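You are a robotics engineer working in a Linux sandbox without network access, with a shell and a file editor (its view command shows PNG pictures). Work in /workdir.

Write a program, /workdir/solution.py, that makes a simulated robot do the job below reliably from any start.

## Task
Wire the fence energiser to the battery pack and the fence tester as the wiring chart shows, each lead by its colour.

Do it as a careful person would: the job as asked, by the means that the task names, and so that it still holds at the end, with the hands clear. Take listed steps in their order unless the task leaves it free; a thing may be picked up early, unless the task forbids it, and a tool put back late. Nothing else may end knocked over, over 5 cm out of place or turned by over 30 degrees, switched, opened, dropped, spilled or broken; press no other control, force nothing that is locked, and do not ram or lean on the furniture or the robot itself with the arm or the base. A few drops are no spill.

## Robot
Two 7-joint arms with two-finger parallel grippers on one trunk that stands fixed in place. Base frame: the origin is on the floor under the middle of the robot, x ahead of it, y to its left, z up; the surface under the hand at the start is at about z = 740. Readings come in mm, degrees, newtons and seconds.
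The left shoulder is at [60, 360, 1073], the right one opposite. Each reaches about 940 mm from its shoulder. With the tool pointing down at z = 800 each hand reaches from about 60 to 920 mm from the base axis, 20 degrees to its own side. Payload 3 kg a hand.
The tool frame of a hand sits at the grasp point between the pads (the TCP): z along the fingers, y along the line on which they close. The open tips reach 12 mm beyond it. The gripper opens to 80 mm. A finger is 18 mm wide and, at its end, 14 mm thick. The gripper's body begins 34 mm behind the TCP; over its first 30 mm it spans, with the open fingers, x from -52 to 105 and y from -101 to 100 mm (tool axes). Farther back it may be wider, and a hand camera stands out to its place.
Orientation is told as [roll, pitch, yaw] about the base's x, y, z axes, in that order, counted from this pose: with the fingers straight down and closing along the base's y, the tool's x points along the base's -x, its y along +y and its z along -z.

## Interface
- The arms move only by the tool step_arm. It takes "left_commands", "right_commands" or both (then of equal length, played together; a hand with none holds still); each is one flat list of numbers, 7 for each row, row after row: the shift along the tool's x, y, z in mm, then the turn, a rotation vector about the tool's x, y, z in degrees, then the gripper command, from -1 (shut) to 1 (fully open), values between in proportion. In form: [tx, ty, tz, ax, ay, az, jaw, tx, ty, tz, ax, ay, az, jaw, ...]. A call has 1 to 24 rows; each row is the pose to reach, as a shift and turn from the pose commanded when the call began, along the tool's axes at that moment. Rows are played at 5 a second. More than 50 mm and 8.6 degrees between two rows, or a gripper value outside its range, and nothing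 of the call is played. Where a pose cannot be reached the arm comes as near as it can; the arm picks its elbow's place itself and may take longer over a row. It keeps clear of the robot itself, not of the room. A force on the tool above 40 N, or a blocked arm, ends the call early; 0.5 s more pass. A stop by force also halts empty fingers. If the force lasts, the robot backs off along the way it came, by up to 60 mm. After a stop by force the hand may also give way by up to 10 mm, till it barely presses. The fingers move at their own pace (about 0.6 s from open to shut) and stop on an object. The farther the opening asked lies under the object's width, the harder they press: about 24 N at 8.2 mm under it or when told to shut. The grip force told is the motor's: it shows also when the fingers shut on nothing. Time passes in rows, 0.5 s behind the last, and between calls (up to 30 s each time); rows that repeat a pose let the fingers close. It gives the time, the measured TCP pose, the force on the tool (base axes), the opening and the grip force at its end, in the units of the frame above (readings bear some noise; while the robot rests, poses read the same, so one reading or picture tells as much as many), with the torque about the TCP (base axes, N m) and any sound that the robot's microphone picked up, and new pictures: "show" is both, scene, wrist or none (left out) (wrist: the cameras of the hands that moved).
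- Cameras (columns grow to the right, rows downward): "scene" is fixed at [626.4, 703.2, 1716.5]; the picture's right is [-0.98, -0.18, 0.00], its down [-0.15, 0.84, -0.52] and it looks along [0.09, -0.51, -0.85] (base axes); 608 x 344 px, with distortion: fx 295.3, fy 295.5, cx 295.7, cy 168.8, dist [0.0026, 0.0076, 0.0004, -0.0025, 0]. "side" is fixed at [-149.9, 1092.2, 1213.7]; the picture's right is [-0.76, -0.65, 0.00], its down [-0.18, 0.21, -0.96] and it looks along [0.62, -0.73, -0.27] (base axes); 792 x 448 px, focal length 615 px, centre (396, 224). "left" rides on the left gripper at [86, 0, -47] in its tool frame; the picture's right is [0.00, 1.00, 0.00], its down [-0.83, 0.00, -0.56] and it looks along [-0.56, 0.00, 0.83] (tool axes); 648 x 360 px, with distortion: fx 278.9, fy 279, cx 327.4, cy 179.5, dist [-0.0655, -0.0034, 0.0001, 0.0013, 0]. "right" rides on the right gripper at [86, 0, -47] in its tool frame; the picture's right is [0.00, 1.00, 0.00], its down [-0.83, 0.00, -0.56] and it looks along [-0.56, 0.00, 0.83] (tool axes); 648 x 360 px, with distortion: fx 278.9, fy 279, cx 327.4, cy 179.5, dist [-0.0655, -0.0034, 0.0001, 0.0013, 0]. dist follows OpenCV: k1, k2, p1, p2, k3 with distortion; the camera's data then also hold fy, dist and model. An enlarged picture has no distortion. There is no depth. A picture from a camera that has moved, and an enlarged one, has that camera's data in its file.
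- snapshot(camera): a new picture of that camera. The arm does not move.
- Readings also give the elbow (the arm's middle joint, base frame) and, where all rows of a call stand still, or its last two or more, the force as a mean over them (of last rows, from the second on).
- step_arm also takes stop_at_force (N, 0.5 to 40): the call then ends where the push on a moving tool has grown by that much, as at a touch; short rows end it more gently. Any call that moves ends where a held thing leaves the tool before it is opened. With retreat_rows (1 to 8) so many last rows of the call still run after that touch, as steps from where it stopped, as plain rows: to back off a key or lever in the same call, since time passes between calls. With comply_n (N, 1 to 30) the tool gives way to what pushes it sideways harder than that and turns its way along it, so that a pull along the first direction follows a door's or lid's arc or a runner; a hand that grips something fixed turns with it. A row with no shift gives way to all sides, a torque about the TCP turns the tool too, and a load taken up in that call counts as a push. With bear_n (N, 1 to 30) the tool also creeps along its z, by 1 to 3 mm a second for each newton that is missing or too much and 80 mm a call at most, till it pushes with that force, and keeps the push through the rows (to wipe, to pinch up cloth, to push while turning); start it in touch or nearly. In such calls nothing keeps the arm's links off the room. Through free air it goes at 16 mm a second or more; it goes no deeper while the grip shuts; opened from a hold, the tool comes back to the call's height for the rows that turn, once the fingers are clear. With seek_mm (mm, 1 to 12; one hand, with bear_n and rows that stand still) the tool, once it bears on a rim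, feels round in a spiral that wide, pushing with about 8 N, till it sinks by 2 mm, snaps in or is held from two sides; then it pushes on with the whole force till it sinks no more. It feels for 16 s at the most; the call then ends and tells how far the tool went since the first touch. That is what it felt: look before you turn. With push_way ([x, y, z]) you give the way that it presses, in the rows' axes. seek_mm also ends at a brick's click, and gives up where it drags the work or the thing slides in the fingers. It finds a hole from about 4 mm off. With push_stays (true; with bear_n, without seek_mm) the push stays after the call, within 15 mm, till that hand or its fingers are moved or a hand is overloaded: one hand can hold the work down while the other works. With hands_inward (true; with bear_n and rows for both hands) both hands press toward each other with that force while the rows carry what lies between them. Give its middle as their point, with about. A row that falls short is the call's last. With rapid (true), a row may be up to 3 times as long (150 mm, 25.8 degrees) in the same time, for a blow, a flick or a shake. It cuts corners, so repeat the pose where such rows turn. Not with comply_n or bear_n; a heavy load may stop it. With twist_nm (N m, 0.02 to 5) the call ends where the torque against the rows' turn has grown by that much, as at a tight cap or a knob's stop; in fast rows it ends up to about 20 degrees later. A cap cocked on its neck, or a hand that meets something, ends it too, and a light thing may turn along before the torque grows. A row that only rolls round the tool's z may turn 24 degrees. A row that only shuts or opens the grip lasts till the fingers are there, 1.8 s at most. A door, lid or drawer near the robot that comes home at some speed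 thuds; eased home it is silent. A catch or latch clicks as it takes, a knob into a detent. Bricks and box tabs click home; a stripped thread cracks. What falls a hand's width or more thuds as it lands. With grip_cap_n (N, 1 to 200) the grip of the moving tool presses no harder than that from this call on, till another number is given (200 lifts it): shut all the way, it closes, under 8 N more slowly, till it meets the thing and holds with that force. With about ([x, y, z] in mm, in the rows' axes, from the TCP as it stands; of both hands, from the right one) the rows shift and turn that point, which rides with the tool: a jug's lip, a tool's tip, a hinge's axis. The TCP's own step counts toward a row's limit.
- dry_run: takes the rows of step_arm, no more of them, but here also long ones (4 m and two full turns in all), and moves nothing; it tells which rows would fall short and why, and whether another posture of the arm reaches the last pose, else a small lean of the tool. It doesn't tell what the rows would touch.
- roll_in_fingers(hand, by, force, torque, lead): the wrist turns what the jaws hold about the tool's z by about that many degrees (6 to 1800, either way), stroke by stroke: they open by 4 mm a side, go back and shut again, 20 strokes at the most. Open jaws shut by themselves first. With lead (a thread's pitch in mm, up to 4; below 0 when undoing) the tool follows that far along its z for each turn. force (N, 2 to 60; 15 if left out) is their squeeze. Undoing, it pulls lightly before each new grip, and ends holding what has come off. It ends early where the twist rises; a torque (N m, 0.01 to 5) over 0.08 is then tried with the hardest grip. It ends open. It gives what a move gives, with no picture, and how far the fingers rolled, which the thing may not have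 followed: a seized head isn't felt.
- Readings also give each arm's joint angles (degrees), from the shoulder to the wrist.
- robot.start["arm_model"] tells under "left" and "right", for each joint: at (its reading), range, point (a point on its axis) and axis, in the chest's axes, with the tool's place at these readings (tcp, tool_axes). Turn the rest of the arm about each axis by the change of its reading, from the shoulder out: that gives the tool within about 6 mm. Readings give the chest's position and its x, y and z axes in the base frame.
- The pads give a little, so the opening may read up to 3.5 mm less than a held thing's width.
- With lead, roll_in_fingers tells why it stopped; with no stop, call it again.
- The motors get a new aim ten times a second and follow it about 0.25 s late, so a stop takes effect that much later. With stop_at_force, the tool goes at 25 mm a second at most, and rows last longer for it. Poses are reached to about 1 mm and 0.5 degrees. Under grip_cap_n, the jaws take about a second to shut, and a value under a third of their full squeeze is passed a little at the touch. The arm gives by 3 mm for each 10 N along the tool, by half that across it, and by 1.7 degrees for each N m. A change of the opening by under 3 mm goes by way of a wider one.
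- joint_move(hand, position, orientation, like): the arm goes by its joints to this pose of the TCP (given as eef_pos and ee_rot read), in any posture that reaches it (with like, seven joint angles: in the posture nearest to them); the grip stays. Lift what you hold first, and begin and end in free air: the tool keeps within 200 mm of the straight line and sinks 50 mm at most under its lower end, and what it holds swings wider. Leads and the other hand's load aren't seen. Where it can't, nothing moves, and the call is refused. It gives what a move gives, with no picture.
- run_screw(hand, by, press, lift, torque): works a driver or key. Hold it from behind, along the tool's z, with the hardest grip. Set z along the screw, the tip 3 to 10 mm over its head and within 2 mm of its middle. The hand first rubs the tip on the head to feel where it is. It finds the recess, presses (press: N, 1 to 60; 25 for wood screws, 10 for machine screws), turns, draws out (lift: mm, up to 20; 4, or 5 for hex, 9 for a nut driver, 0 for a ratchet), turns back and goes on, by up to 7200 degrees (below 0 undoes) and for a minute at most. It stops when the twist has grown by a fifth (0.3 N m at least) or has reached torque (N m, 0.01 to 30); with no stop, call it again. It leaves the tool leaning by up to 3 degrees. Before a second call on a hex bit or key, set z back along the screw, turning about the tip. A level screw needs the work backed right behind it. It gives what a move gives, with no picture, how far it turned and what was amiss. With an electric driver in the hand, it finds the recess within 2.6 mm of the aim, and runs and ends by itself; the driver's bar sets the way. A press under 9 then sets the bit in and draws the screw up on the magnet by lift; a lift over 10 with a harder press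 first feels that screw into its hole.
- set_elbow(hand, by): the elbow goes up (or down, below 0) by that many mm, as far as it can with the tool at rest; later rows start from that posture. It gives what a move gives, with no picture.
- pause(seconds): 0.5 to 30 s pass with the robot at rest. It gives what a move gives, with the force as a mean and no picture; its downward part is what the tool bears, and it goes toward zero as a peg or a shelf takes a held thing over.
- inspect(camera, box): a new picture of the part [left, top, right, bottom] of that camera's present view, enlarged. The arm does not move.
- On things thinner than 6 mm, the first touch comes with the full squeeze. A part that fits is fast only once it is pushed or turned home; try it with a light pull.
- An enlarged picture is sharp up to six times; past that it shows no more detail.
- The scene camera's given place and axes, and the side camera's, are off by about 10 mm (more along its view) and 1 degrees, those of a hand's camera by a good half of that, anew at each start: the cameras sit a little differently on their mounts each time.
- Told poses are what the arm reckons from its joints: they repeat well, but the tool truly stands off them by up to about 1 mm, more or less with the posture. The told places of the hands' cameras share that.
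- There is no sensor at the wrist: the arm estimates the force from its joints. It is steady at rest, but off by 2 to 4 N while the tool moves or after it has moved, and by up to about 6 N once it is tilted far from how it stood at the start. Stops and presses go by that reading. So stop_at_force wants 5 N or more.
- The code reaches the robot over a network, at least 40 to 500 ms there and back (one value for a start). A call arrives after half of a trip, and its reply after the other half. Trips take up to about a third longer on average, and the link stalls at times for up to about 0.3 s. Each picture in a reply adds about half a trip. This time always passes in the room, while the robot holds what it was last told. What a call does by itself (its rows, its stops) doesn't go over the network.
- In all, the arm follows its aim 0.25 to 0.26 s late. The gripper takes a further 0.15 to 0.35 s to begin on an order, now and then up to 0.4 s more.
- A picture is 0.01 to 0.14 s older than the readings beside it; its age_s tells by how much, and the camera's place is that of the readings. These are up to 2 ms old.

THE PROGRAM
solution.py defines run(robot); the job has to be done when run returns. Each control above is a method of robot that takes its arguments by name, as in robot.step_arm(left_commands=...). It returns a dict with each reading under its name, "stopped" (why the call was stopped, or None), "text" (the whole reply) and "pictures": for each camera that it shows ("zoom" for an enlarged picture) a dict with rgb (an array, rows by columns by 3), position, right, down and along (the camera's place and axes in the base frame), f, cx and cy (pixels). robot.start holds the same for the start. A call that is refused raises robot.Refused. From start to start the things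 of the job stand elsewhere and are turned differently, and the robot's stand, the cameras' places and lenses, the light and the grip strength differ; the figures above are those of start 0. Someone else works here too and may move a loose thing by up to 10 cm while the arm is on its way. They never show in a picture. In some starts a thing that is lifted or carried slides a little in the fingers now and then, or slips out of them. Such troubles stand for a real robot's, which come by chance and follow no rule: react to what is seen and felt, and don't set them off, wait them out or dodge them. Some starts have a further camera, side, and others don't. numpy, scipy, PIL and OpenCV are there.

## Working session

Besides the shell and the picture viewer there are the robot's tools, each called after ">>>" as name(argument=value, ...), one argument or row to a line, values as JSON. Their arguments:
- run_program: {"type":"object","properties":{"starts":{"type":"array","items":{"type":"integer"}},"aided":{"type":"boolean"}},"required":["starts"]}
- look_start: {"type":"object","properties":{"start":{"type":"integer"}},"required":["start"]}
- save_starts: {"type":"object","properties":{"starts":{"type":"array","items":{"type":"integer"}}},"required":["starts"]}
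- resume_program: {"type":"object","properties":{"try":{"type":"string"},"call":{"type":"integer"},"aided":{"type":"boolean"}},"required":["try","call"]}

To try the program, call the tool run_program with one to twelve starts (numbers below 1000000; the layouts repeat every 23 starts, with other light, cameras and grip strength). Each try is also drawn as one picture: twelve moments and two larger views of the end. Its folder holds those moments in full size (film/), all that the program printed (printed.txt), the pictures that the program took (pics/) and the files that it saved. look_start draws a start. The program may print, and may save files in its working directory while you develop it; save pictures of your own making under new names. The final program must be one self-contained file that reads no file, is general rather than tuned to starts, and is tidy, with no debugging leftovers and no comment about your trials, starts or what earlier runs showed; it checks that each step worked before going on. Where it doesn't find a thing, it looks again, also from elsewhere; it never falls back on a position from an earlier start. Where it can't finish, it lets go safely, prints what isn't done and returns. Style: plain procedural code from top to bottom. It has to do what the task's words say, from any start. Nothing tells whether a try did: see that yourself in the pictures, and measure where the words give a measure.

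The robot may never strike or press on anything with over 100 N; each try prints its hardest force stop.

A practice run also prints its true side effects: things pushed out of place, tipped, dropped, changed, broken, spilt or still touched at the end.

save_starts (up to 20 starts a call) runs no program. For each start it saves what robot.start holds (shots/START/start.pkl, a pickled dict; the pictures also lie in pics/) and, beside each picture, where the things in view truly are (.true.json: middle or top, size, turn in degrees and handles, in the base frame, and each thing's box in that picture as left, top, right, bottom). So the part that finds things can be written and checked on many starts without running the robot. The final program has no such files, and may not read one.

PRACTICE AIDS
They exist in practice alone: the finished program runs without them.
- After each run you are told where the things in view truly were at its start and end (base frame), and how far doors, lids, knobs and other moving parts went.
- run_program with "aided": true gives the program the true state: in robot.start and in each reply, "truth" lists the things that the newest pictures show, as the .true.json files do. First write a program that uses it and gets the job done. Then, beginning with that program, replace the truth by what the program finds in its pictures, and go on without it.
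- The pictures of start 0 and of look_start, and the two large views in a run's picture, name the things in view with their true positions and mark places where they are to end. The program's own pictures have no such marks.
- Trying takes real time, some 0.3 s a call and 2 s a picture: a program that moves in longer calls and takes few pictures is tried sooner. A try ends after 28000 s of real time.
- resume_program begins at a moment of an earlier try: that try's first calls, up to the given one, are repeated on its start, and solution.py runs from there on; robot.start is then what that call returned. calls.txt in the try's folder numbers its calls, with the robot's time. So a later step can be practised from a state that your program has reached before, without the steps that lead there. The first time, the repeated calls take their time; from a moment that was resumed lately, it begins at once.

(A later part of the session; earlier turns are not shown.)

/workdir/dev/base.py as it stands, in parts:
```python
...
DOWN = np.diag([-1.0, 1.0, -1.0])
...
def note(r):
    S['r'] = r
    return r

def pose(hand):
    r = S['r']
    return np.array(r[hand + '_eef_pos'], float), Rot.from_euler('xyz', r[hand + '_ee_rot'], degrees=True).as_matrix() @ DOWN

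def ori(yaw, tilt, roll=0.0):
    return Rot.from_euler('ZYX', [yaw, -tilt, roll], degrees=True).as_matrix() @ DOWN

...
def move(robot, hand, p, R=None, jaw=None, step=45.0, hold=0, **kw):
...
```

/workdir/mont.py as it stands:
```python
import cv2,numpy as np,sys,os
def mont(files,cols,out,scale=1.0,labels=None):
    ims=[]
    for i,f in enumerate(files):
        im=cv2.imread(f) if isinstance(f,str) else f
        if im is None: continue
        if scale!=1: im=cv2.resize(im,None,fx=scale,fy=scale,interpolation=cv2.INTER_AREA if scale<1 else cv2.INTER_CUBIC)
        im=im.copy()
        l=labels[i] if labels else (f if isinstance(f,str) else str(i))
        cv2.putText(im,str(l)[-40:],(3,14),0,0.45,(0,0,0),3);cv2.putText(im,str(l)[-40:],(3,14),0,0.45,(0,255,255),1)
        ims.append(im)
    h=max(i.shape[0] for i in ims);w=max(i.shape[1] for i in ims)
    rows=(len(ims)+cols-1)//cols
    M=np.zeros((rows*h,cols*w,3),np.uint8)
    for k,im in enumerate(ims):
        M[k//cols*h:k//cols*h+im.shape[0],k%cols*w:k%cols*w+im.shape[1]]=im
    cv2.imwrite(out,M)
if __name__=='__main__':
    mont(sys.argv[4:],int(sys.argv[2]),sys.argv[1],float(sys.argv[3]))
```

View /workdir/v/a.png

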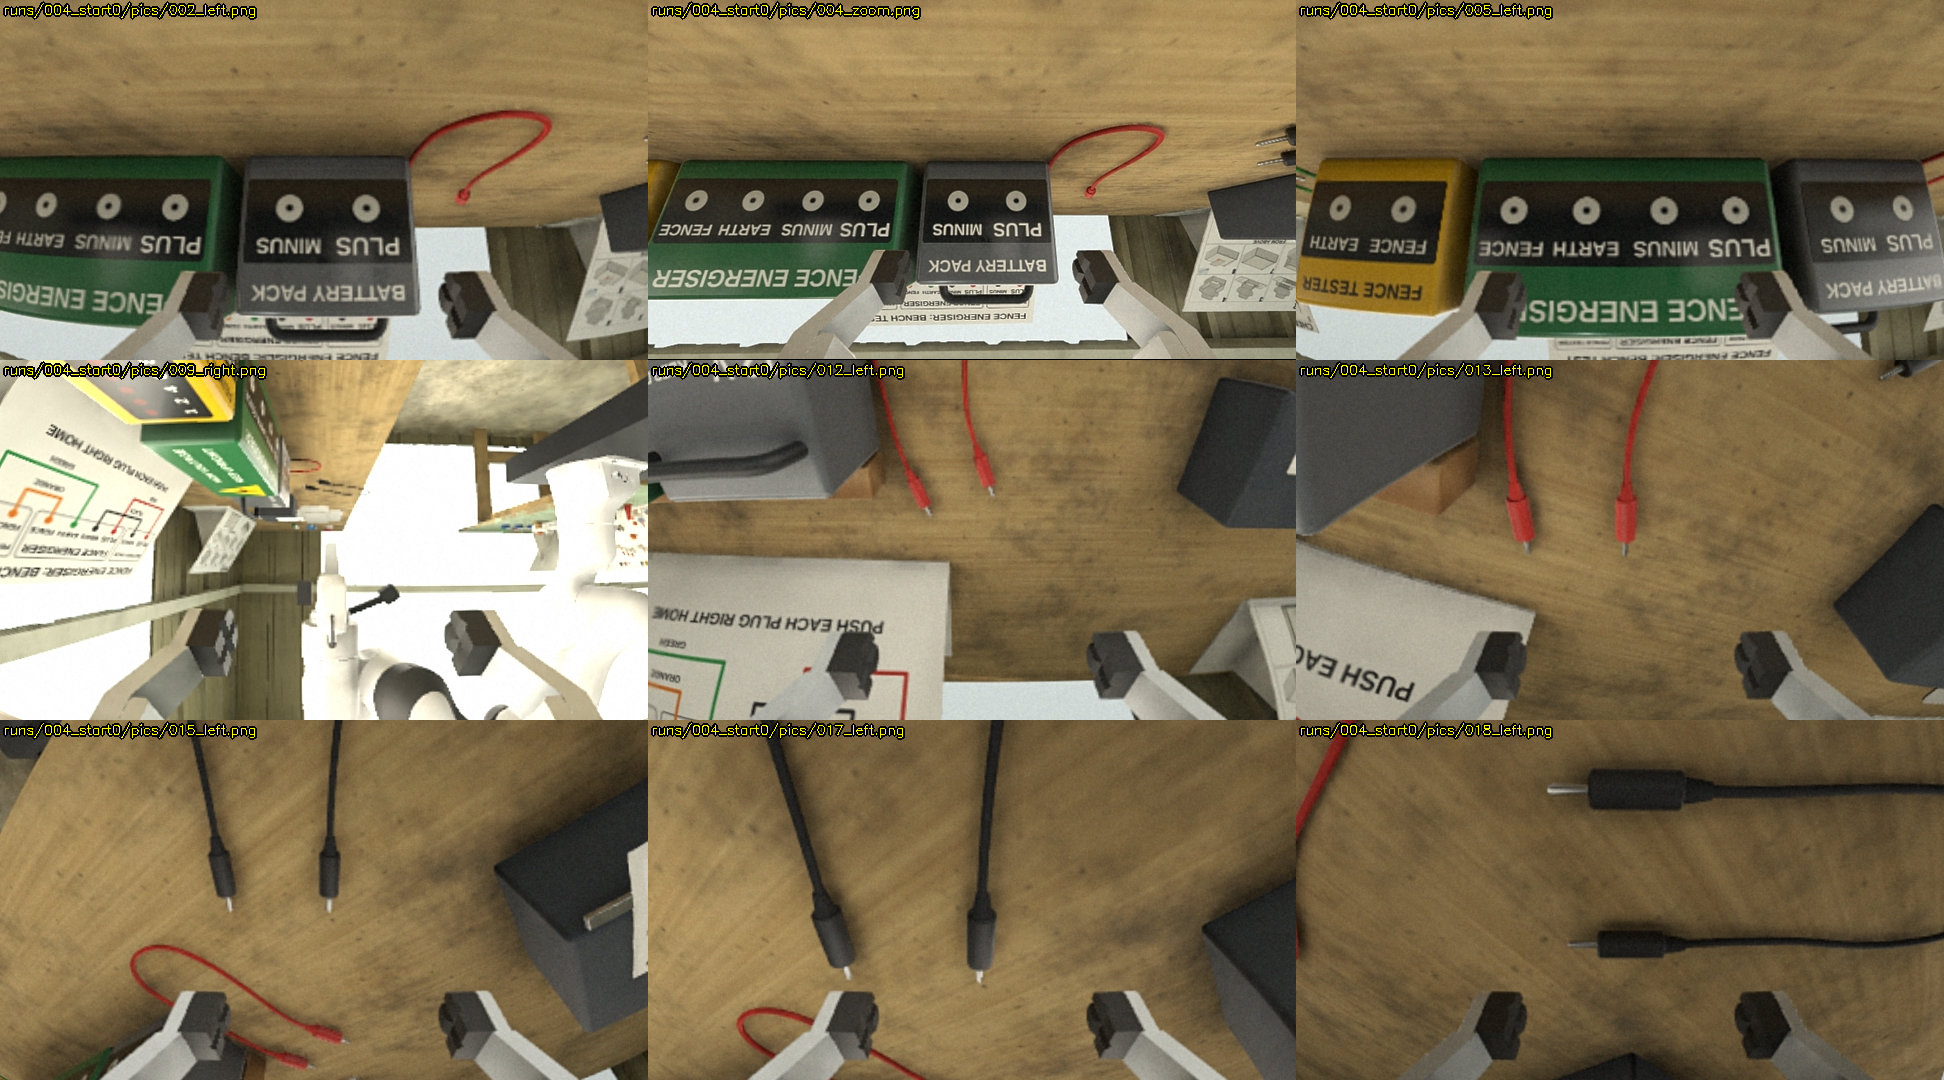

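```bash
cd /workdir; cat > dev/cam.py <<'E'
import json,cv2,numpy as np
def load(path):
    p=json.load(open(path.replace('.png','.json')))
    for k in ('position','right','down','along','dist'):
        if k in p: p[k]=np.array(p[k],float)
    p['rgb']=cv2.imread(path)[...,::-1].copy()
    return p
def K(p): return np.array([[p['f'],0,p['cx']],[0,p.get('fy',p['f']),p['cy']],[0,0,1.]])
def rays(p,uv):
    uv=np.asarray(uv,float).reshape(-1,1,2)
    xy=cv2.undistortPoints(uv,K(p),np.asarray(p.get('dist',np.zeros(5)),float)).reshape(-1,2)
    return xy[:,:1]*p['right']+xy[:,1:]*p['down']+p['along']
def onplane(p,uv,axis,val):
    d=rays(p,uv); t=(val-p['position'][axis])/d[:,axis]
    return p['position']+d*t[:,None]
E
python -c "
import sys; sys.path.insert(0,'dev')
from cam import *
np.set_printoptions(precision=1,suppress=True)
P='runs/004_start0/pics/'
print(onplane(load(P+'002_left.png'),[[365,208],[289,208],[174,208],[108,206],[351,208],[379,208],[330,156],[330,180],[330,262],[330,316]],0,745))
print(onplane(load(P+'005_left.png'),[[44,208],[107,209],[218,210],[290,210],[368,210],[439,210]],0,745))
print(onplane(load(P+'018_left.png'),[[272,224],[303,224],[368,224],[392,224]],2,746.5))
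print(onplane(load(P+'018_left.png'),[[251,70],[293,70],[388,70],[418,70]],2,746.5))
print(onplane(load(P+'009_right.png'),[[418,2],[380,90]],2,740))
print(onplane(load('shots/0/pics/000_left.png'),[[320,25],[100,35]],2,740))
"
cat > dev/e2.py <<'E'
def run(robot):
    note(robot.start)
    r=move(robot,'left',[660,200,950],ori(0,0),jaw=13)
    r=move(robot,'right',[660,-100,1000],ori(90,60),show='wrist')
    r=robot.inspect(camera='right',box=[200,130,450,270])
    r=move(robot,'left',[660,200,950],ori(-90,0),jaw=13)
    r=robot.inspect(camera='right',box=[200,130,450,270])
    r=move(robot,'left',[660,200,950],ori(0,0),jaw=13)
    r=move(robot,'left',[660,200,950],ori(90,0),jaw=13)
    r=robot.inspect(camera='right',box=[200,130,450,270])
    r=robot.inspect(camera='right',box=[280,130,388,190])
    r=move(robot,'left',[660,200,950],ori(0,0),jaw=13,show='wrist')
    r=robot.inspect(camera='right',box=[280,130,388,190])
    for hand,p in (('left',[939,394,748]),('left',[922,330,748]),('left',[917,564,748]),('left',[950,600,748])):
        for tilt in (0,10,15,20,25):
            p0,R0=pose(hand)
            R=ori(0,tilt)
            d=R0.T@(np.array(p)-p0); w=Rot.from_matrix(R0.T@R).as_rotvec(degrees=True)
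            q=robot.dry_run(**{hand+'_commands':[*map(float,d),*map(float,w),1.0]})
            print(p,tilt,q)
E
cat dev/base.py dev/e2.py > solution.py
```

```text
[[745.  305.6 780.2]
 [745.  255.5 780.3]
 [745.  177.7 780.8]
 [745.  129.3 780. ]
 [745.  296.4 780.2]
 [745.  314.9 780.3]
 [745.  282.6 743.8]
 [745.  282.6 761.1]
 [745.  282.5 814.6]
 [745.  282.4 846.3]]
[[ 745.  -102.5  779.5]
 [ 745.   -51.   779.5]
 [ 745.    27.7  779.6]
 [ 745.    75.4  779.6]
 [ 745.   126.4  779.7]
 [ 745.   173.6  780. ]]
[[734.2 530.7 746.5]
 [723.2 538.9 746.5]
 [700.4 556.2 746.5]
 [692.  562.7 746.5]]
[[694.5 479.1 746.5]
 [684.1 487.2 746.5]
 [660.4 505.1 746.5]
 [652.8 510.7 746.5]]
[[561.8  36.1 740. ]
 [560.7 275.4 740. ]]
[[556.3 275.5 740. ]
 [557.2 -47.5 740. ]]
```

>>> run_program(
  starts=[4],
)

```text
start 4: the program ran to its end; ended at 23 s after 31 calls; force stops 0; side effects: none; picture: runs/005_start4/film.png
truly, at the start (base frame, mm): red lead middle [810.0, 470.0, 743.0]; red plug middle [925.0, 428.0, 746.0], turned -126.0 degrees; red plug middle [887.0, 371.0, 746.0], turned -127.0 degrees; black lead middle [745.0, 483.0, 745.0]; black plug middle [868.0, 491.0, 747.0], turned -100.0 degrees; black plug middle [854.0, 426.0, 747.0], turned -102.0 degrees; green lead middle [800.0, -208.0, 745.0]; green plug middle [917.0, -188.0, 746.0], turned -101.0 degrees; green plug middle [918.0, -257.0, 746.0], turned -98.0 degrees; orange lead middle [728.0, -193.0, 743.0]; orange plug middle [852.0, -208.0, 746.0], turned -109.0 degrees; orange plug middle [824.0, -268.0, 746.0], turned -110.0 degrees; battery pack middle [777.0, 285.0, 811.0], turned -84.0 degrees; fence tester middle [795.0, -80.0, 795.0], turned -90.0 degrees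; fence energiser middle [795.0, 100.0, 800.0], turned -90.0 degrees
truly, at the end (base frame, mm): red lead middle [810.0, 470.0, 743.0]; red plug middle [925.0, 428.0, 746.0], turned -126.0 degrees; red plug middle [887.0, 371.0, 746.0], turned -127.0 degrees; black lead middle [745.0, 483.0, 745.0]; black plug middle [868.0, 491.0, 747.0], turned -100.0 degrees; black plug middle [854.0, 426.0, 747.0], turned -102.0 degrees; green lead middle [800.0, -208.0, 745.0]; green plug middle [917.0, -188.0, 746.0], turned -101.0 degrees; green plug middle [918.0, -257.0, 746.0], turned -98.0 degrees; orange lead middle [728.0, -193.0, 743.0]; orange plug middle [852.0, -208.0, 746.0], turned -109.0 degrees; orange plug middle [824.0, -268.0, 746.0], turned -110.0 degrees; battery pack middle [777.0, 285.0, 811.0], turned -84.0 degrees; fence energiser middle [795.0, 100.0, 800.0], turned -90.0 degrees; fence tester middle [795.0, -80.0, 795.0], turned -90.0 degrees; wiring chart middle [1051.0, 96.0, 873.0], turned -95.0 degrees
d fall short: row 1 (row 1: the arm is stretched; short by 40.0 mm and 2.0 degrees; no clear posture reaches the last pose from here)', 'left hand would fall short': 'row 1 (row 1: the arm is stretched; short by 40.0 mm and 2.0 degrees; no clear posture reaches the last pose from here)', 'pictures': {}}
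[917, 564, 748] 25 {'stopped': None, 'text': 'left hand would fall short: row 1 (row 1: the arm is stretched; short by 25.0 mm and 1.0 degrees; no clear posture reaches the last pose from here)', 'left hand would fall short': 'row 1 (row 1: the arm is stretched; short by 25.0 mm and 1.0 degrees; no clear posture reaches the last pose from here)', 'pictures': {}}
[950, 600, 748] 0 {'stopped': None, 'text': 'left hand would fall short: row 1 (row 1: the arm is stretched; short by 169.0 mm and 0.0 degrees; no clear posture reaches the last pose from here)', 'left hand would fall short': 'row 1 (row 1: the arm is stretched; short by 169.0 mm and 0.0 degrees; no clear posture reaches the last pose from here)', 'pictures': {}}
[950, 600, 748] 10 {'stopped': None, 'text': 'left hand would fall short: row 1 (row 1: the arm is stretched; short by 134.0 mm and 3.0 degrees; no clear posture reaches the last pose from here)', 'left hand would fall short': 'row 1 (row 1: the arm is stretched; short by 134.0 mm and 3.0 degrees; no clear posture reaches the last pose from here)', 'pictures': {}}
[950, 600, 748] 15 {'stopped': None, 'text': 'left hand would fall short: row 1 (row 1: the arm is stretched; short by 116.0 mm and 3.0 degrees; no clear posture reaches the last pose from here)', 'left hand would fall short': 'row 1 (row 1: the arm is stretched; short by 116.0 mm and 3.0 degrees; no clear posture reaches the last pose from here)', 'pictures': {}}
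[950, 600, 748] 20 {'stopped': None, 'text': 'left hand would fall short: row 1 (row 1: the arm is stretched; short by 98.0 mm and 4.0 degrees; no clear posture reaches the last pose from here)', 'left hand would fall short': 'row 1 (row 1: the arm is stretched; short by 98.0 mm and 4.0 degrees; no clear posture reaches the last pose from here)', 'pictures': {}}
[950, 600, 748] 25 {'stopped': None, 'text': 'left hand would fall short: row 1 (row 1: the arm is stretched; short by 84.0 mm and 4.0 degrees; no clear posture reaches the last pose from here)', 'left hand would fall short': 'row 1 (row 1: the arm is stretched; short by 84.0 mm and 4.0 degrees; no clear posture reaches the last pose from here)', 'pictures': {}}
```

```bash
cd /workdir; cut -c1-220 runs/005_start4/printed.txt; P=runs/005_start4/pics; python mont.py v/a.png 3 1 $(ls $P/*.png | grep -v 000_)
```

```text
left t 1.8 to [660 200 950] at [659.1, 199.6, 950.3] [0.0, 0.1, 0.0] F [-0.3, 0.8, 3.1] w 13.4 0.1 None [9.0, 20.2, 6.5, 109.9, -2.9, 50.1, 17.0]
right t 5.3 to [ 660 -100 1000] at [660.2, -100.5, 1000.0] [-0.2, -60.0, 90.2] F [-2.1, 1.0, 2.2] w 80.1 0.0 None [8.3, 21.8, 3.3, 109.3, 71.7, 62.0, -123.6]
left t 8.8 to [660 200 950] at [660.1, 200.0, 949.4] [0.1, 0.2, -90.0] F [-1.0, -0.7, 2.0] w 13.4 0.0 None [-2.6, 21.2, 18.9, 109.9, -9.1, 50.2, -69.1]
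left t 12.1 to [660 200 950] at [660.3, 200.3, 950.3] [-0.1, -0.1, 0.0] F [0.9, 0.6, 1.4] w 13.4 0.0 None [9.1, 20.2, 6.2, 110.0, -2.6, 49.8, 16.6]
left t 15.2 to [660 200 950] at [660.1, 199.6, 950.7] [0.2, 0.2, 90.1] F [0.0, 0.5, 0.1] w 13.4 0.1 None [20.7, 20.3, -6.2, 109.8, 3.1, 50.2, 102.9]
left t 18.8 to [660 200 950] at [660.1, 199.9, 950.2] [0.2, 0.1, -0.2] F [0.1, 0.3, 1.0] w 13.4 0.0 None [9.4, 20.3, 5.9, 109.8, -2.9, 50.1, 16.7]
[939, 394, 748] 0 {'stopped': None, 'text': 'left hand would fall short: row 1 (row 1: the arm is stretched; short by 105.0 mm and 0.0 degrees; no clear posture reaches the last pose from here)', 'left hand would fall sh
[939, 394, 748] 10 {'stopped': None, 'text': 'left hand would fall short: row 1 (row 1: the arm is stretched; short by 69.0 mm and 1.0 degrees; no clear posture reaches the last pose from here)', 'left hand would fall sh
[939, 394, 748] 15 {'stopped': None, 'text': 'left hand would fall short: row 1 (row 1: the arm is stretched; short by 51.0 mm and 2.0 degrees; no clear posture reaches the last pose from here)', 'left hand would fall sh
[939, 394, 748] 20 {'stopped': None, 'text': 'left hand would fall short: row 1 (row 1: the arm is stretched; short by 35.0 mm and 2.0 degrees; no clear posture reaches the last pose from here)', 'left hand would fall sh
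[939, 394, 748] 25 {'stopped': None, 'text': 'left hand would fall short: row 1 (row 1: the arm is stretched; short by 20.0 mm and 1.0 degrees; no clear posture reaches the last pose from here)', 'left hand would fall sh
[922, 330, 748] 0 {'stopped': None, 'text': 'left hand would fall short: row 1 (row 1: the arm is stretched; short by 81.0 mm and 0.0 degrees; no clear posture reaches the last pose from here)', 'left hand would fall sho
[922, 330, 748] 10 {'stopped': None, 'text': 'left hand would fall short: row 1 (row 1: the arm is stretched; short by 45.0 mm and 1.0 degrees; no clear posture reaches the last pose from here)', 'left hand would fall sh
[922, 330, 748] 15 {'stopped': None, 'text': 'left hand would fall short: row 1 (row 1: the arm is stretched; short by 27.0 mm and 1.0 degrees; no clear posture reaches the last pose from here)', 'left hand would fall sh
[922, 330, 748] 20 {'stopped': None, 'text': 'left hand would fall short: row 1 (row 1: the arm is stretched; short by 10.0 mm and 1.0 degrees; no clear posture reaches the last pose from here)', 'left hand would fall sh
[922, 330, 748] 25 {'stopped': None, 'text': 'every row is in reach', 'every row is in reach': '', 'pictures': {}}
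[917, 564, 748] 0 {'stopped': None, 'text': 'left hand would fall short: row 1 (row 1: the arm is stretched; short by 116.0 mm and 0.0 degrees; no clear posture reaches the last pose from here)', 'left hand would fall sh
[917, 564, 748] 10 {'stopped': None, 'text': 'left hand would fall short: row 1 (row 1: the arm is stretched; short by 75.0 mm and 1.0 degrees; no clear posture reaches the last pose from here)', 'left hand would fall sh
[917, 564, 748] 15 {'stopped': None, 'text': 'left hand would fall short: row 1 (row 1: the arm is stretched; short by 57.0 mm and 2.0 degrees; no clear posture reaches the last pose from here)', 'left hand would fall sh
[917, 564, 748] 20 {'stopped': None, 'text': 'left hand would fall short: row 1 (row 1: the arm is stretched; short by 40.0 mm and 2.0 degrees; no clear posture reaches the last pose from here)', 'left hand would fall sh
[917, 564, 748] 25 {'stopped': None, 'text': 'left hand would fall short: row 1 (row 1: the arm is stretched; short by 25.0 mm and 1.0 degrees; no clear posture reaches the last pose from here)', 'left hand would fall sh
[950, 600, 748] 0 {'stopped': None, 'text': 'left hand would fall short: row 1 (row 1: the arm is stretched; short by 169.0 mm and 0.0 degrees; no clear posture reaches the last pose from here)', 'left hand would fall sh
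[950, 600, 748] 10 {'stopped': None, 'text': 'left hand would fall short: row 1 (row 1: the arm is stretched; short by 134.0 mm and 3.0 degrees; no clear posture reaches the last pose from here)', 'left hand would fall s
[950, 600, 748] 15 {'stopped': None, 'text': 'left hand would fall short: row 1 (row 1: the arm is stretched; short by 116.0 mm and 3.0 degrees; no clear posture reaches the last pose from here)', 'left hand would fall s
[950, 600, 748] 20 {'stopped': None, 'text': 'left hand would fall short: row 1 (row 1: the arm is stretched; short by 98.0 mm and 4.0 degrees; no clear posture reaches the last pose from here)', 'left hand would fall sh
[950, 600, 748] 25 {'stopped': None, 'text': 'left hand would fall short: row 1 (row 1: the arm is stretched; short by 84.0 mm and 4.0 degrees; no clear posture reaches the last pose from here)', 'left hand would fall sh
```

View /workdir/v/a.png

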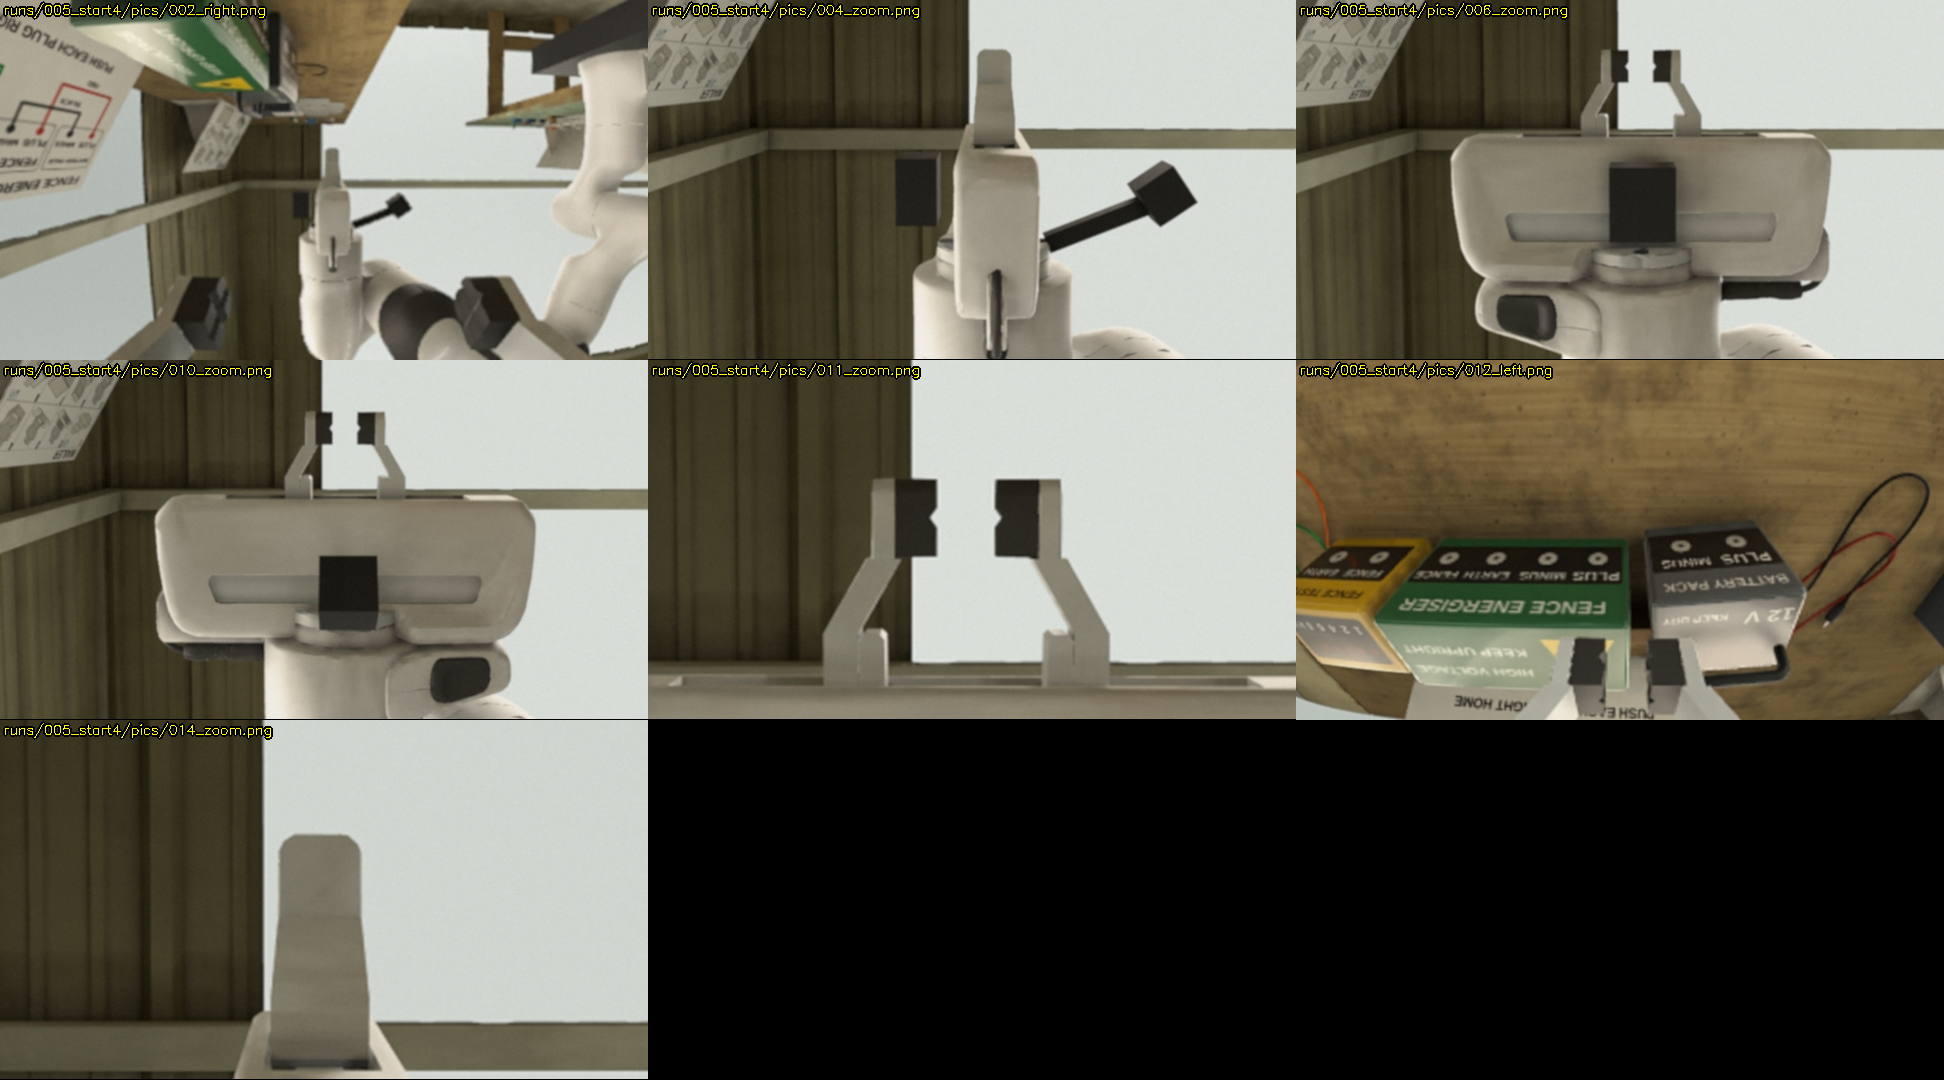

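```bash
cd /workdir; python -c "
import sys; sys.path.insert(0,'dev')
from cam import *
np.set_printoptions(precision=1,suppress=True)
P='runs/005_start4/pics/'
T=np.array([659.1,199.6,950.3])
def tool(x): return (x-T)*[-1,1,-1]
p=load(P+'004_zoom.png')
print('finger',tool(onplane(p,[[330,55],[363,55],[346,50]],1,180)))
print('block',tool(onplane(p,[[248,159],[289,159],[248,226],[289,226]],1,184)))
print('cam',tool(onplane(p,[[521,167],[549,201],[515,227],[487,194]],1,186)))
print('stalk',tool(onplane(p,[[398,235],[403,251],[485,197],[495,214]],1,195)))
print('body',tool(onplane(p,[[309,160],[389,160],[308,310],[388,310]],1,100)))
print('body mid',tool(onplane(p,[[305,200],[392,200],[266,280],[423,280],[290,240],[410,240]],1,200)))
p=load(P+'011_zoom.png')
print(tool(onplane(p,[[224,119],[289,119],[347,119],[412,119],[289,158],[283,158],[289,196],[175,275],[460,275],[175,325]],1,191)))
p=load(P+'006_zoom.png')
print(tool(onplane(p,[[155,150],[170,134],[535,150],[180,310],[520,290],[165,260]],1,180)))
print(tool(onplane(p,[[314,167],[380,167],[314,242]],1,148)))
"
```

```text
finger [[ -1.8 -19.6  11.3]
 [ 15.3 -19.6  11.3]
 [  6.5 -19.6  13.8]]
block [[-45.2 -15.6 -43.3]
 [-23.5 -15.6 -43.3]
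 [-45.5 -15.6 -79.2]
 [-23.7 -15.6 -79.2]]
cam [[ 99.6 -13.6 -47.8]
 [114.9 -13.6 -66.1]
 [ 97.1 -13.6 -80.1]
 [ 81.8 -13.6 -62.3]]
stalk [[ 35.4  -4.6 -86.6]
 [ 38.2  -4.6 -95.5]
 [ 82.7  -4.6 -65.5]
 [ 88.3  -4.6 -74.9]]
body [[-10.  -99.6 -33.6]
 [ 22.6 -99.6 -33.6]
 [-10.6 -99.6 -96.2]
 [ 22.5 -99.6 -96.1]]
body mid [[ -15.8    0.4  -68.1]
 [  32.4    0.4  -68.1]
 [ -37.7    0.4 -113.2]
 [  50.     0.4 -113.2]
 [ -24.2    0.4  -90.6]
 [  42.5    0.4  -90.5]]
[[-15.1  -8.6  13.6]
 [ -0.5  -8.6  13.5]
 [ 12.5  -8.6  13.5]
 [ 27.   -8.6  13.5]
 [ -0.5  -8.6   4.8]
 [ -1.9  -8.6   4.8]
 [ -0.5  -8.6  -3.7]
 [-26.3  -8.6 -21.5]
 [ 38.   -8.6 -21.5]
 [-26.3  -8.6 -32.8]]
[[ -93.5  -19.6  -37.9]
 [ -85.5  -19.6  -29.6]
 [ 104.9  -19.6  -38. ]
 [ -81.8  -19.6 -123.4]
 [  98.5  -19.6 -112.5]
 [ -89.3  -19.6  -96.4]]
[[ -9.5 -51.6 -42.7]
 [ 22.  -51.6 -42.7]
 [ -9.6 -51.6 -79. ]]
```

```bash
cd /workdir; cat > dev/e3.py <<'E'
FLIP=np.diag([-1.,-1,1])
def plugs(r,name):
    return [t for t in r['truth'] if t['name'].startswith(name)]
def show(robot,name='black'):
    r=robot.snapshot(camera='scene')
    for t in plugs(r,name)+plugs(r,'batt')+plugs(r,'fence e'): print('    ',t)
def run(robot):
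    note(robot.start)
    t=plugs(robot.start,'black plug')[0]
    yaw=t['yaw']+90; a=np.array([math.cos(math.radians(yaw)),math.sin(math.radians(yaw)),0])
    c=np.array(t['centre'])
    sh=c+a*11
    g=sh-a*20; g[2]=755.5
    r=move(robot,'right',[680,-50,830],ori(90,45))
    move(robot,'left',[680,450,950],ori(-90,0),jaw=40)
    r=note(robot.joint_move(hand='left',position=list(map(float,g+[0,0,80])),orientation=list(map(float,Rot.from_matrix(ori(yaw,35)@FLIP@DOWN).as_euler('xyz',degrees=True)))))
    print(r['text'])
    R=ori(yaw,35)@FLIP
    move(robot,'left',g+[0,0,40],R,show='wrist')
    move(robot,'left',g,R,stop_at_force=8,show='wrist')
    move(robot,'left',g-[0,0,5],R,step=1,stop_at_force=6,show='wrist')
    move(robot,'left',g,R)
    move(robot,'left',g,R,jaw=0,show='wrist')
    move(robot,'left',g+[0,0,60],R,show='wrist')
    robot.inspect(camera='left',box=[200,150,450,330])
    show(robot)
    R=ori(0,35)@FLIP
    move(robot,'left',[660,255,820],R,step=25,show='wrist')
    show(robot)
    move(robot,'left',[700,255,789],R,step=25,hold=2)
    move(robot,'left',[705,255,789],R,step=25,hold=2,show='wrist')
    robot.snapshot(camera='right')
    robot.inspect(camera='right',box=[220,150,380,260])
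    robot.inspect(camera='left',box=[200,120,450,300])
    show(robot)
E
cat dev/base.py dev/e3.py > solution.py; python - <<'E'
import json,glob
for s in (1,3,19,15,12):
    th={}
    for f in sorted(glob.glob(f'/workdir/shots/{s}/pics/*.true.json')):
        for t in json.load(open(f))['things']:
            if 'plug' not in t['name']: th[t['name']]=t
    for t in th.values(): print(s,{k:v for k,v in t.items() if k!='box'})
E
```

```text
1 {'name': 'red lead', 'centre': [644.0, 449.0, 743.0], 'corners': [[576.0, 422.0, 742.0], [740.0, 419.0, 746.0], [737.0, 487.0, 746.0], [577.0, 474.0, 742.0]], 'top_z': 746.0}
1 {'name': 'black lead', 'centre': [737.0, 633.0, 743.0], 'corners': [[798.0, 553.0, 746.0], [835.0, 610.0, 746.0], [697.0, 692.0, 742.0], [666.0, 650.0, 742.0]], 'top_z': 746.0}
1 {'name': 'green lead', 'centre': [575.0, -31.0, 742.0], 'corners': [[661.0, -80.0, 746.0], [673.0, -14.0, 746.0], [514.0, 8.0, 739.0], [505.0, -47.0, 738.0]], 'top_z': 746.0}
1 {'name': 'orange lead', 'centre': [580.0, -196.0, 742.0], 'corners': [[671.0, -236.0, 746.0], [676.0, -169.0, 746.0], [512.0, -166.0, 739.0], [512.0, -218.0, 739.0]], 'top_z': 746.0}
1 {'name': 'fence tester', 'centre': [795.0, -30.0, 795.0], 'size': [120.0, 100.0, 110.0], 'yaw': -90.0, 'tilt': 0, 'foot_top_z': [740.0, 850.0]}
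1 {'name': 'battery pack', 'centre': [795.0, 330.0, 811.0], 'size': [120.0, 100.0, 143.0], 'yaw': -90.0, 'tilt': 0, 'foot_top_z': [740.0, 883.0]}
1 {'name': 'follower', 'centre': [755.0, -450.0, 760.0], 'size': [44.0, 44.0, 40.0], 'yaw': -90.0, 'tilt': 0, 'foot_top_z': [740.0, 780.0]}
3 {'name': 'red lead', 'centre': [635.0, 371.0, 743.0], 'corners': [[576.0, 327.0, 742.0], [735.0, 366.0, 746.0], [715.0, 431.0, 746.0], [564.0, 378.0, 742.0]], 'top_z': 746.0}
3 {'name': 'black lead', 'centre': [587.0, 561.0, 742.0], 'corners': [[661.0, 494.0, 746.0], [687.0, 557.0, 746.0], [532.0, 611.0, 741.0], [515.0, 561.0, 740.0]], 'top_z': 746.0}
3 {'name': 'green lead', 'centre': [576.0, -27.0, 742.0], 'corners': [[630.0, -111.0, 746.0], [671.0, -57.0, 746.0], [536.0, 35.0, 741.0], [507.0, -9.0, 737.0]], 'top_z': 746.0}
3 {'name': 'orange lead', 'centre': [632.0, -354.0, 743.0], 'corners': [[582.0, -404.0, 742.0], [731.0, -349.0, 746.0], [705.0, -287.0, 746.0], [558.0, -358.0, 742.0]], 'top_z': 746.0}
3 {'name': 'fence tester', 'centre': [795.0, -80.0, 795.0], 'size': [120.0, 100.0, 110.0], 'yaw': -90.0, 'tilt': 0, 'foot_top_z': [740.0, 850.0]}
3 {'name': 'battery pack', 'centre': [795.0, 280.0, 811.0], 'size': [120.0, 100.0, 143.0], 'yaw': -90.0, 'tilt': 0, 'foot_top_z': [740.0, 883.0]}
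3 {'name': 'fence energiser', 'centre': [795.0, 100.0, 800.0], 'size': [210.0, 100.0, 120.0], 'yaw': -90.0, 'tilt': 0, 'foot_top_z': [740.0, 860.0]}
19 {'name': 'red lead', 'centre': [573.0, 337.0, 742.0], 'corners': [[525.0, 281.0, 739.0], [671.0, 355.0, 746.0], [637.0, 413.0, 746.0], [502.0, 328.0, 736.0]], 'top_z': 746.0}
19 {'name': 'black lead', 'centre': [681.0, 627.0, 743.0], 'corners': [[742.0, 547.0, 746.0], [779.0, 604.0, 746.0], [641.0, 687.0, 742.0], [610.0, 644.0, 742.0]], 'top_z': 746.0}
19 {'name': 'green lead', 'centre': [572.0, -165.0, 742.0], 'corners': [[648.0, -230.0, 746.0], [672.0, -168.0, 746.0], [521.0, -115.0, 739.0], [499.0, -163.0, 737.0]], 'top_z': 746.0}
19 {'name': 'orange lead', 'centre': [720.0, -262.0, 743.0], 'corners': [[666.0, -320.0, 742.0], [796.0, -268.0, 746.0], [814.0, -202.0, 746.0], [648.0, -281.0, 742.0]], 'top_z': 746.0}
19 {'name': 'battery pack', 'centre': [789.0, 287.0, 811.0], 'size': [120.0, 100.0, 143.0], 'yaw': -89.0, 'tilt': 0, 'foot_top_z': [740.0, 883.0]}
19 {'name': 'fence energiser', 'centre': [795.0, 100.0, 800.0], 'size': [210.0, 100.0, 120.0], 'yaw': -90.0, 'tilt': 0, 'foot_top_z': [740.0, 860.0]}
19 {'name': 'fence tester', 'centre': [795.0, -80.0, 795.0], 'size': [120.0, 100.0, 110.0], 'yaw': -90.0, 'tilt': 0, 'foot_top_z': [740.0, 850.0]}
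15 {'name': 'red lead', 'centre': [773.0, 477.0, 743.0], 'corners': [[708.0, 442.0, 742.0], [871.0, 458.0, 746.0], [860.0, 525.0, 746.0], [703.0, 494.0, 742.0]], 'top_z': 746.0}
15 {'name': 'black lead', 'centre': [625.0, 656.0, 743.0], 'corners': [[699.0, 590.0, 746.0], [725.0, 653.0, 746.0], [574.0, 707.0, 742.0], [553.0, 654.0, 742.0]], 'top_z': 746.0}
15 {'name': 'green lead', 'centre': [583.0, -163.0, 742.0], 'corners': [[535.0, -219.0, 741.0], [681.0, -146.0, 746.0], [647.0, -87.0, 746.0], [511.0, -172.0, 739.0]], 'top_z': 746.0}
15 {'name': 'orange lead', 'centre': [759.0, -186.0, 743.0], 'corners': [[826.0, -252.0, 746.0], [863.0, -195.0, 746.0], [704.0, -141.0, 742.0], [685.0, -189.0, 742.0]], 'top_z': 746.0}
15 {'name': 'fence tester', 'centre': [795.0, -30.0, 795.0], 'size': [120.0, 100.0, 110.0], 'yaw': -90.0, 'tilt': 0, 'foot_top_z': [740.0, 850.0]}
15 {'name': 'battery pack', 'centre': [795.0, 330.0, 811.0], 'size': [120.0, 100.0, 143.0], 'yaw': -90.0, 'tilt': 0, 'foot_top_z': [740.0, 883.0]}
15 {'name': 'fence energiser', 'centre': [795.0, 150.0, 800.0], 'size': [210.0, 100.0, 120.0], 'yaw': -90.0, 'tilt': 0, 'foot_top_z': [740.0, 860.0]}
12 {'name': 'red lead', 'centre': [636.0, 406.0, 743.0], 'corners': [[729.0, 367.0, 746.0], [731.0, 436.0, 746.0], [571.0, 437.0, 742.0], [567.0, 385.0, 742.0]], 'top_z': 746.0}
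12 {'name': 'black lead', 'centre': [711.0, 414.0, 744.0], 'corners': [[651.0, 376.0, 742.0], [819.0, 398.0, 746.0], [787.0, 467.0, 746.0], [638.0, 427.0, 746.0]], 'top_z': 746.0}
12 {'name': 'green lead', 'centre': [596.0, -223.0, 743.0], 'corners': [[549.0, -280.0, 742.0], [694.0, -203.0, 746.0], [659.0, -145.0, 746.0], [525.0, -233.0, 741.0]], 'top_z': 746.0}
12 {'name': 'orange lead', 'centre': [773.0, -226.0, 743.0], 'corners': [[706.0, -258.0, 742.0], [855.0, -263.0, 746.0], [876.0, -199.0, 746.0], [704.0, -207.0, 742.0]], 'top_z': 746.0}
12 {'name': 'fence tester', 'centre': [777.0, -85.0, 795.0], 'size': [120.0, 100.0, 110.0], 'yaw': -95.0, 'tilt': 0, 'foot_top_z': [740.0, 850.0]}
12 {'name': 'battery pack', 'centre': [795.0, 280.0, 811.0], 'size': [120.0, 100.0, 143.0], 'yaw': -90.0, 'tilt': 0, 'foot_top_z': [740.0, 883.0]}
```

>>> run_program(
  starts=[5],
  aided=true,
)

```text
start 5: the program ran to its end; ended at 24 s after 19 calls; force stops 2, the hardest at 40 N; side effects: fe black lead a is still touched; picture: runs/006_start5/film.png
truly, at the start (base frame, mm): red lead middle [793.0, 427.0, 743.0]; red plug middle [908.0, 473.0, 746.0], turned -84.0 degrees; red plug middle [915.0, 406.0, 746.0], turned -84.0 degrees; black lead middle [639.0, 552.0, 743.0]; black plug middle [762.0, 564.0, 746.0], turned -101.0 degrees; black plug middle [749.0, 497.0, 746.0], turned -101.0 degrees; green lead middle [600.0, -282.0, 744.0]; green plug middle [685.0, -189.0, 746.0], turned -55.0 degrees; green plug middle [714.0, -244.0, 747.0], turned -60.0 degrees; orange lead middle [687.0, -323.0, 743.0]; orange plug middle [798.0, -268.0, 746.0], turned -80.0 degrees; orange plug middle [810.0, -335.0, 746.0], turned -79.0 degrees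; battery pack middle [793.0, 282.0, 811.0], turned -91.0 degrees; fence tester middle [795.0, -80.0, 795.0], turned -90.0 degrees; fence energiser middle [795.0, 100.0, 800.0], turned -90.0 degrees
truly, at the end (base frame, mm): red lead middle [793.0, 427.0, 743.0]; red plug middle [908.0, 473.0, 746.0], turned -84.0 degrees; red plug middle [915.0, 406.0, 746.0], turned -84.0 degrees; black lead middle [628.0, 371.0, 762.0]; black plug middle [714.0, 255.0, 781.0], turned -90.0 degrees; black plug middle [747.0, 477.0, 747.0], turned 114.0 degrees; green lead middle [600.0, -282.0, 744.0]; orange lead middle [687.0, -323.0, 743.0]; orange plug middle [798.0, -268.0, 746.0], turned -80.0 degrees; orange plug middle [810.0, -335.0, 746.0], turned -79.0 degrees; battery pack middle [793.0, 282.0, 811.0], turned -91.0 degrees; fence tester middle [795.0, -80.0, 795.0], turned -90.0 degrees; fence energiser middle [795.0, 100.0, 800.0], turned -90.0 degrees; wiring chart middle [1020.0, 9.0, 873.0], turned -94.0 degrees; label middle [763.0, 695.0, 814.0], turned -112.0 degrees
.0, 542.0, 742.0]], 'top_z': 807.0}
     {'name': 'black plug', 'centre': [762.0, 563.0, 807.0], 'size': [13.0, 13.0, 54.0], 'yaw': -101.0, 'tilt': 90, 'foot_top_z': [800.0, 814.0]}
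     {'name': 'black plug', 'centre': [749.0, 496.0, 746.0], 'size': [13.0, 13.0, 54.0], 'yaw': -101.0, 'tilt': 90, 'foot_top_z': [739.0, 754.0]}
     {'name': 'fence energiser', 'centre': [795.0, 100.0, 800.0], 'size': [210.0, 100.0, 120.0], 'yaw': -90.0, 'tilt': 0, 'foot_top_z': [740.0, 860.0]}
left t 20.6 to [660 255 820] at [661.4, 254.7, 820.5] [0.0, 35.3, 180.0] F [-1.1, -0.4, 0.4] w 11.8 22.1 None [-43.0, 46.0, 49.5, 120.1, -116.9, 27.6, -83.7]
     {'name': 'black lead', 'centre': [610.0, 375.0, 769.0], 'corners': [[645.0, 255.0, 812.0], [724.0, 467.0, 747.0], [574.0, 420.0, 746.0], [586.0, 297.0, 790.0]], 'top_z': 812.0}
     {'name': 'black plug', 'centre': [670.0, 255.0, 812.0], 'size': [13.0, 13.0, 54.0], 'yaw': -90.0, 'tilt': 90, 'foot_top_z': [805.0, 819.0]}
     {'name': 'black plug', 'centre': [747.0, 477.0, 747.0], 'size': [13.0, 13.0, 54.0], 'yaw': 114.0, 'tilt': 90, 'foot_top_z': [738.0, 755.0]}
     {'name': 'battery pack', 'centre': [793.0, 282.0, 811.0], 'size': [120.0, 100.0, 143.0], 'yaw': -91.0, 'tilt': 0, 'foot_top_z': [740.0, 883.0]}
     {'name': 'fence energiser', 'centre': [795.0, 100.0, 800.0], 'size': [210.0, 100.0, 120.0], 'yaw': -90.0, 'tilt': 0, 'foot_top_z': [740.0, 860.0]}
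left t 22.2 to [700 255 789] at [699.4, 255.7, 789.1] [0.0, 34.9, -179.9] F [-1.4, 0.7, 1.3] w 11.8 21.9 None [-38.2, 53.5, 45.7, 110.9, -116.2, 27.6, -87.7]
left t 23.4 to [705 255 789] at [705.3, 254.8, 789.1] [0.0, 34.9, -180.0] F [-1.2, 0.6, 1.1] w 11.8 22.3 None [-37.6, 54.1, 45.5, 109.8, -115.3, 27.5, -88.7]
     {'name': 'black lead', 'centre': [628.0, 371.0, 762.0], 'corners': [[689.0, 254.0, 780.0], [724.0, 467.0, 747.0], [578.0, 411.0, 748.0], [574.0, 364.0, 781.0]], 'top_z': 783.0}
     {'name': 'black plug', 'centre': [714.0, 255.0, 781.0], 'size': [13.0, 13.0, 54.0], 'yaw': -90.0, 'tilt': 90, 'foot_top_z': [774.0, 787.0]}
     {'name': 'black plug', 'centre': [747.0, 477.0, 747.0], 'size': [13.0, 13.0, 54.0], 'yaw': 114.0, 'tilt': 90, 'foot_top_z': [738.0, 755.0]}
     {'name': 'battery pack', 'centre': [793.0, 282.0, 811.0], 'size': [120.0, 100.0, 143.0], 'yaw': -91.0, 'tilt': 0, 'foot_top_z': [740.0, 883.0]}
     {'name': 'fence energiser', 'centre': [795.0, 100.0, 800.0], 'size': [210.0, 100.0, 120.0], 'yaw': -90.0, 'tilt': 0, 'foot_top_z': [740.0, 860.0]}
```

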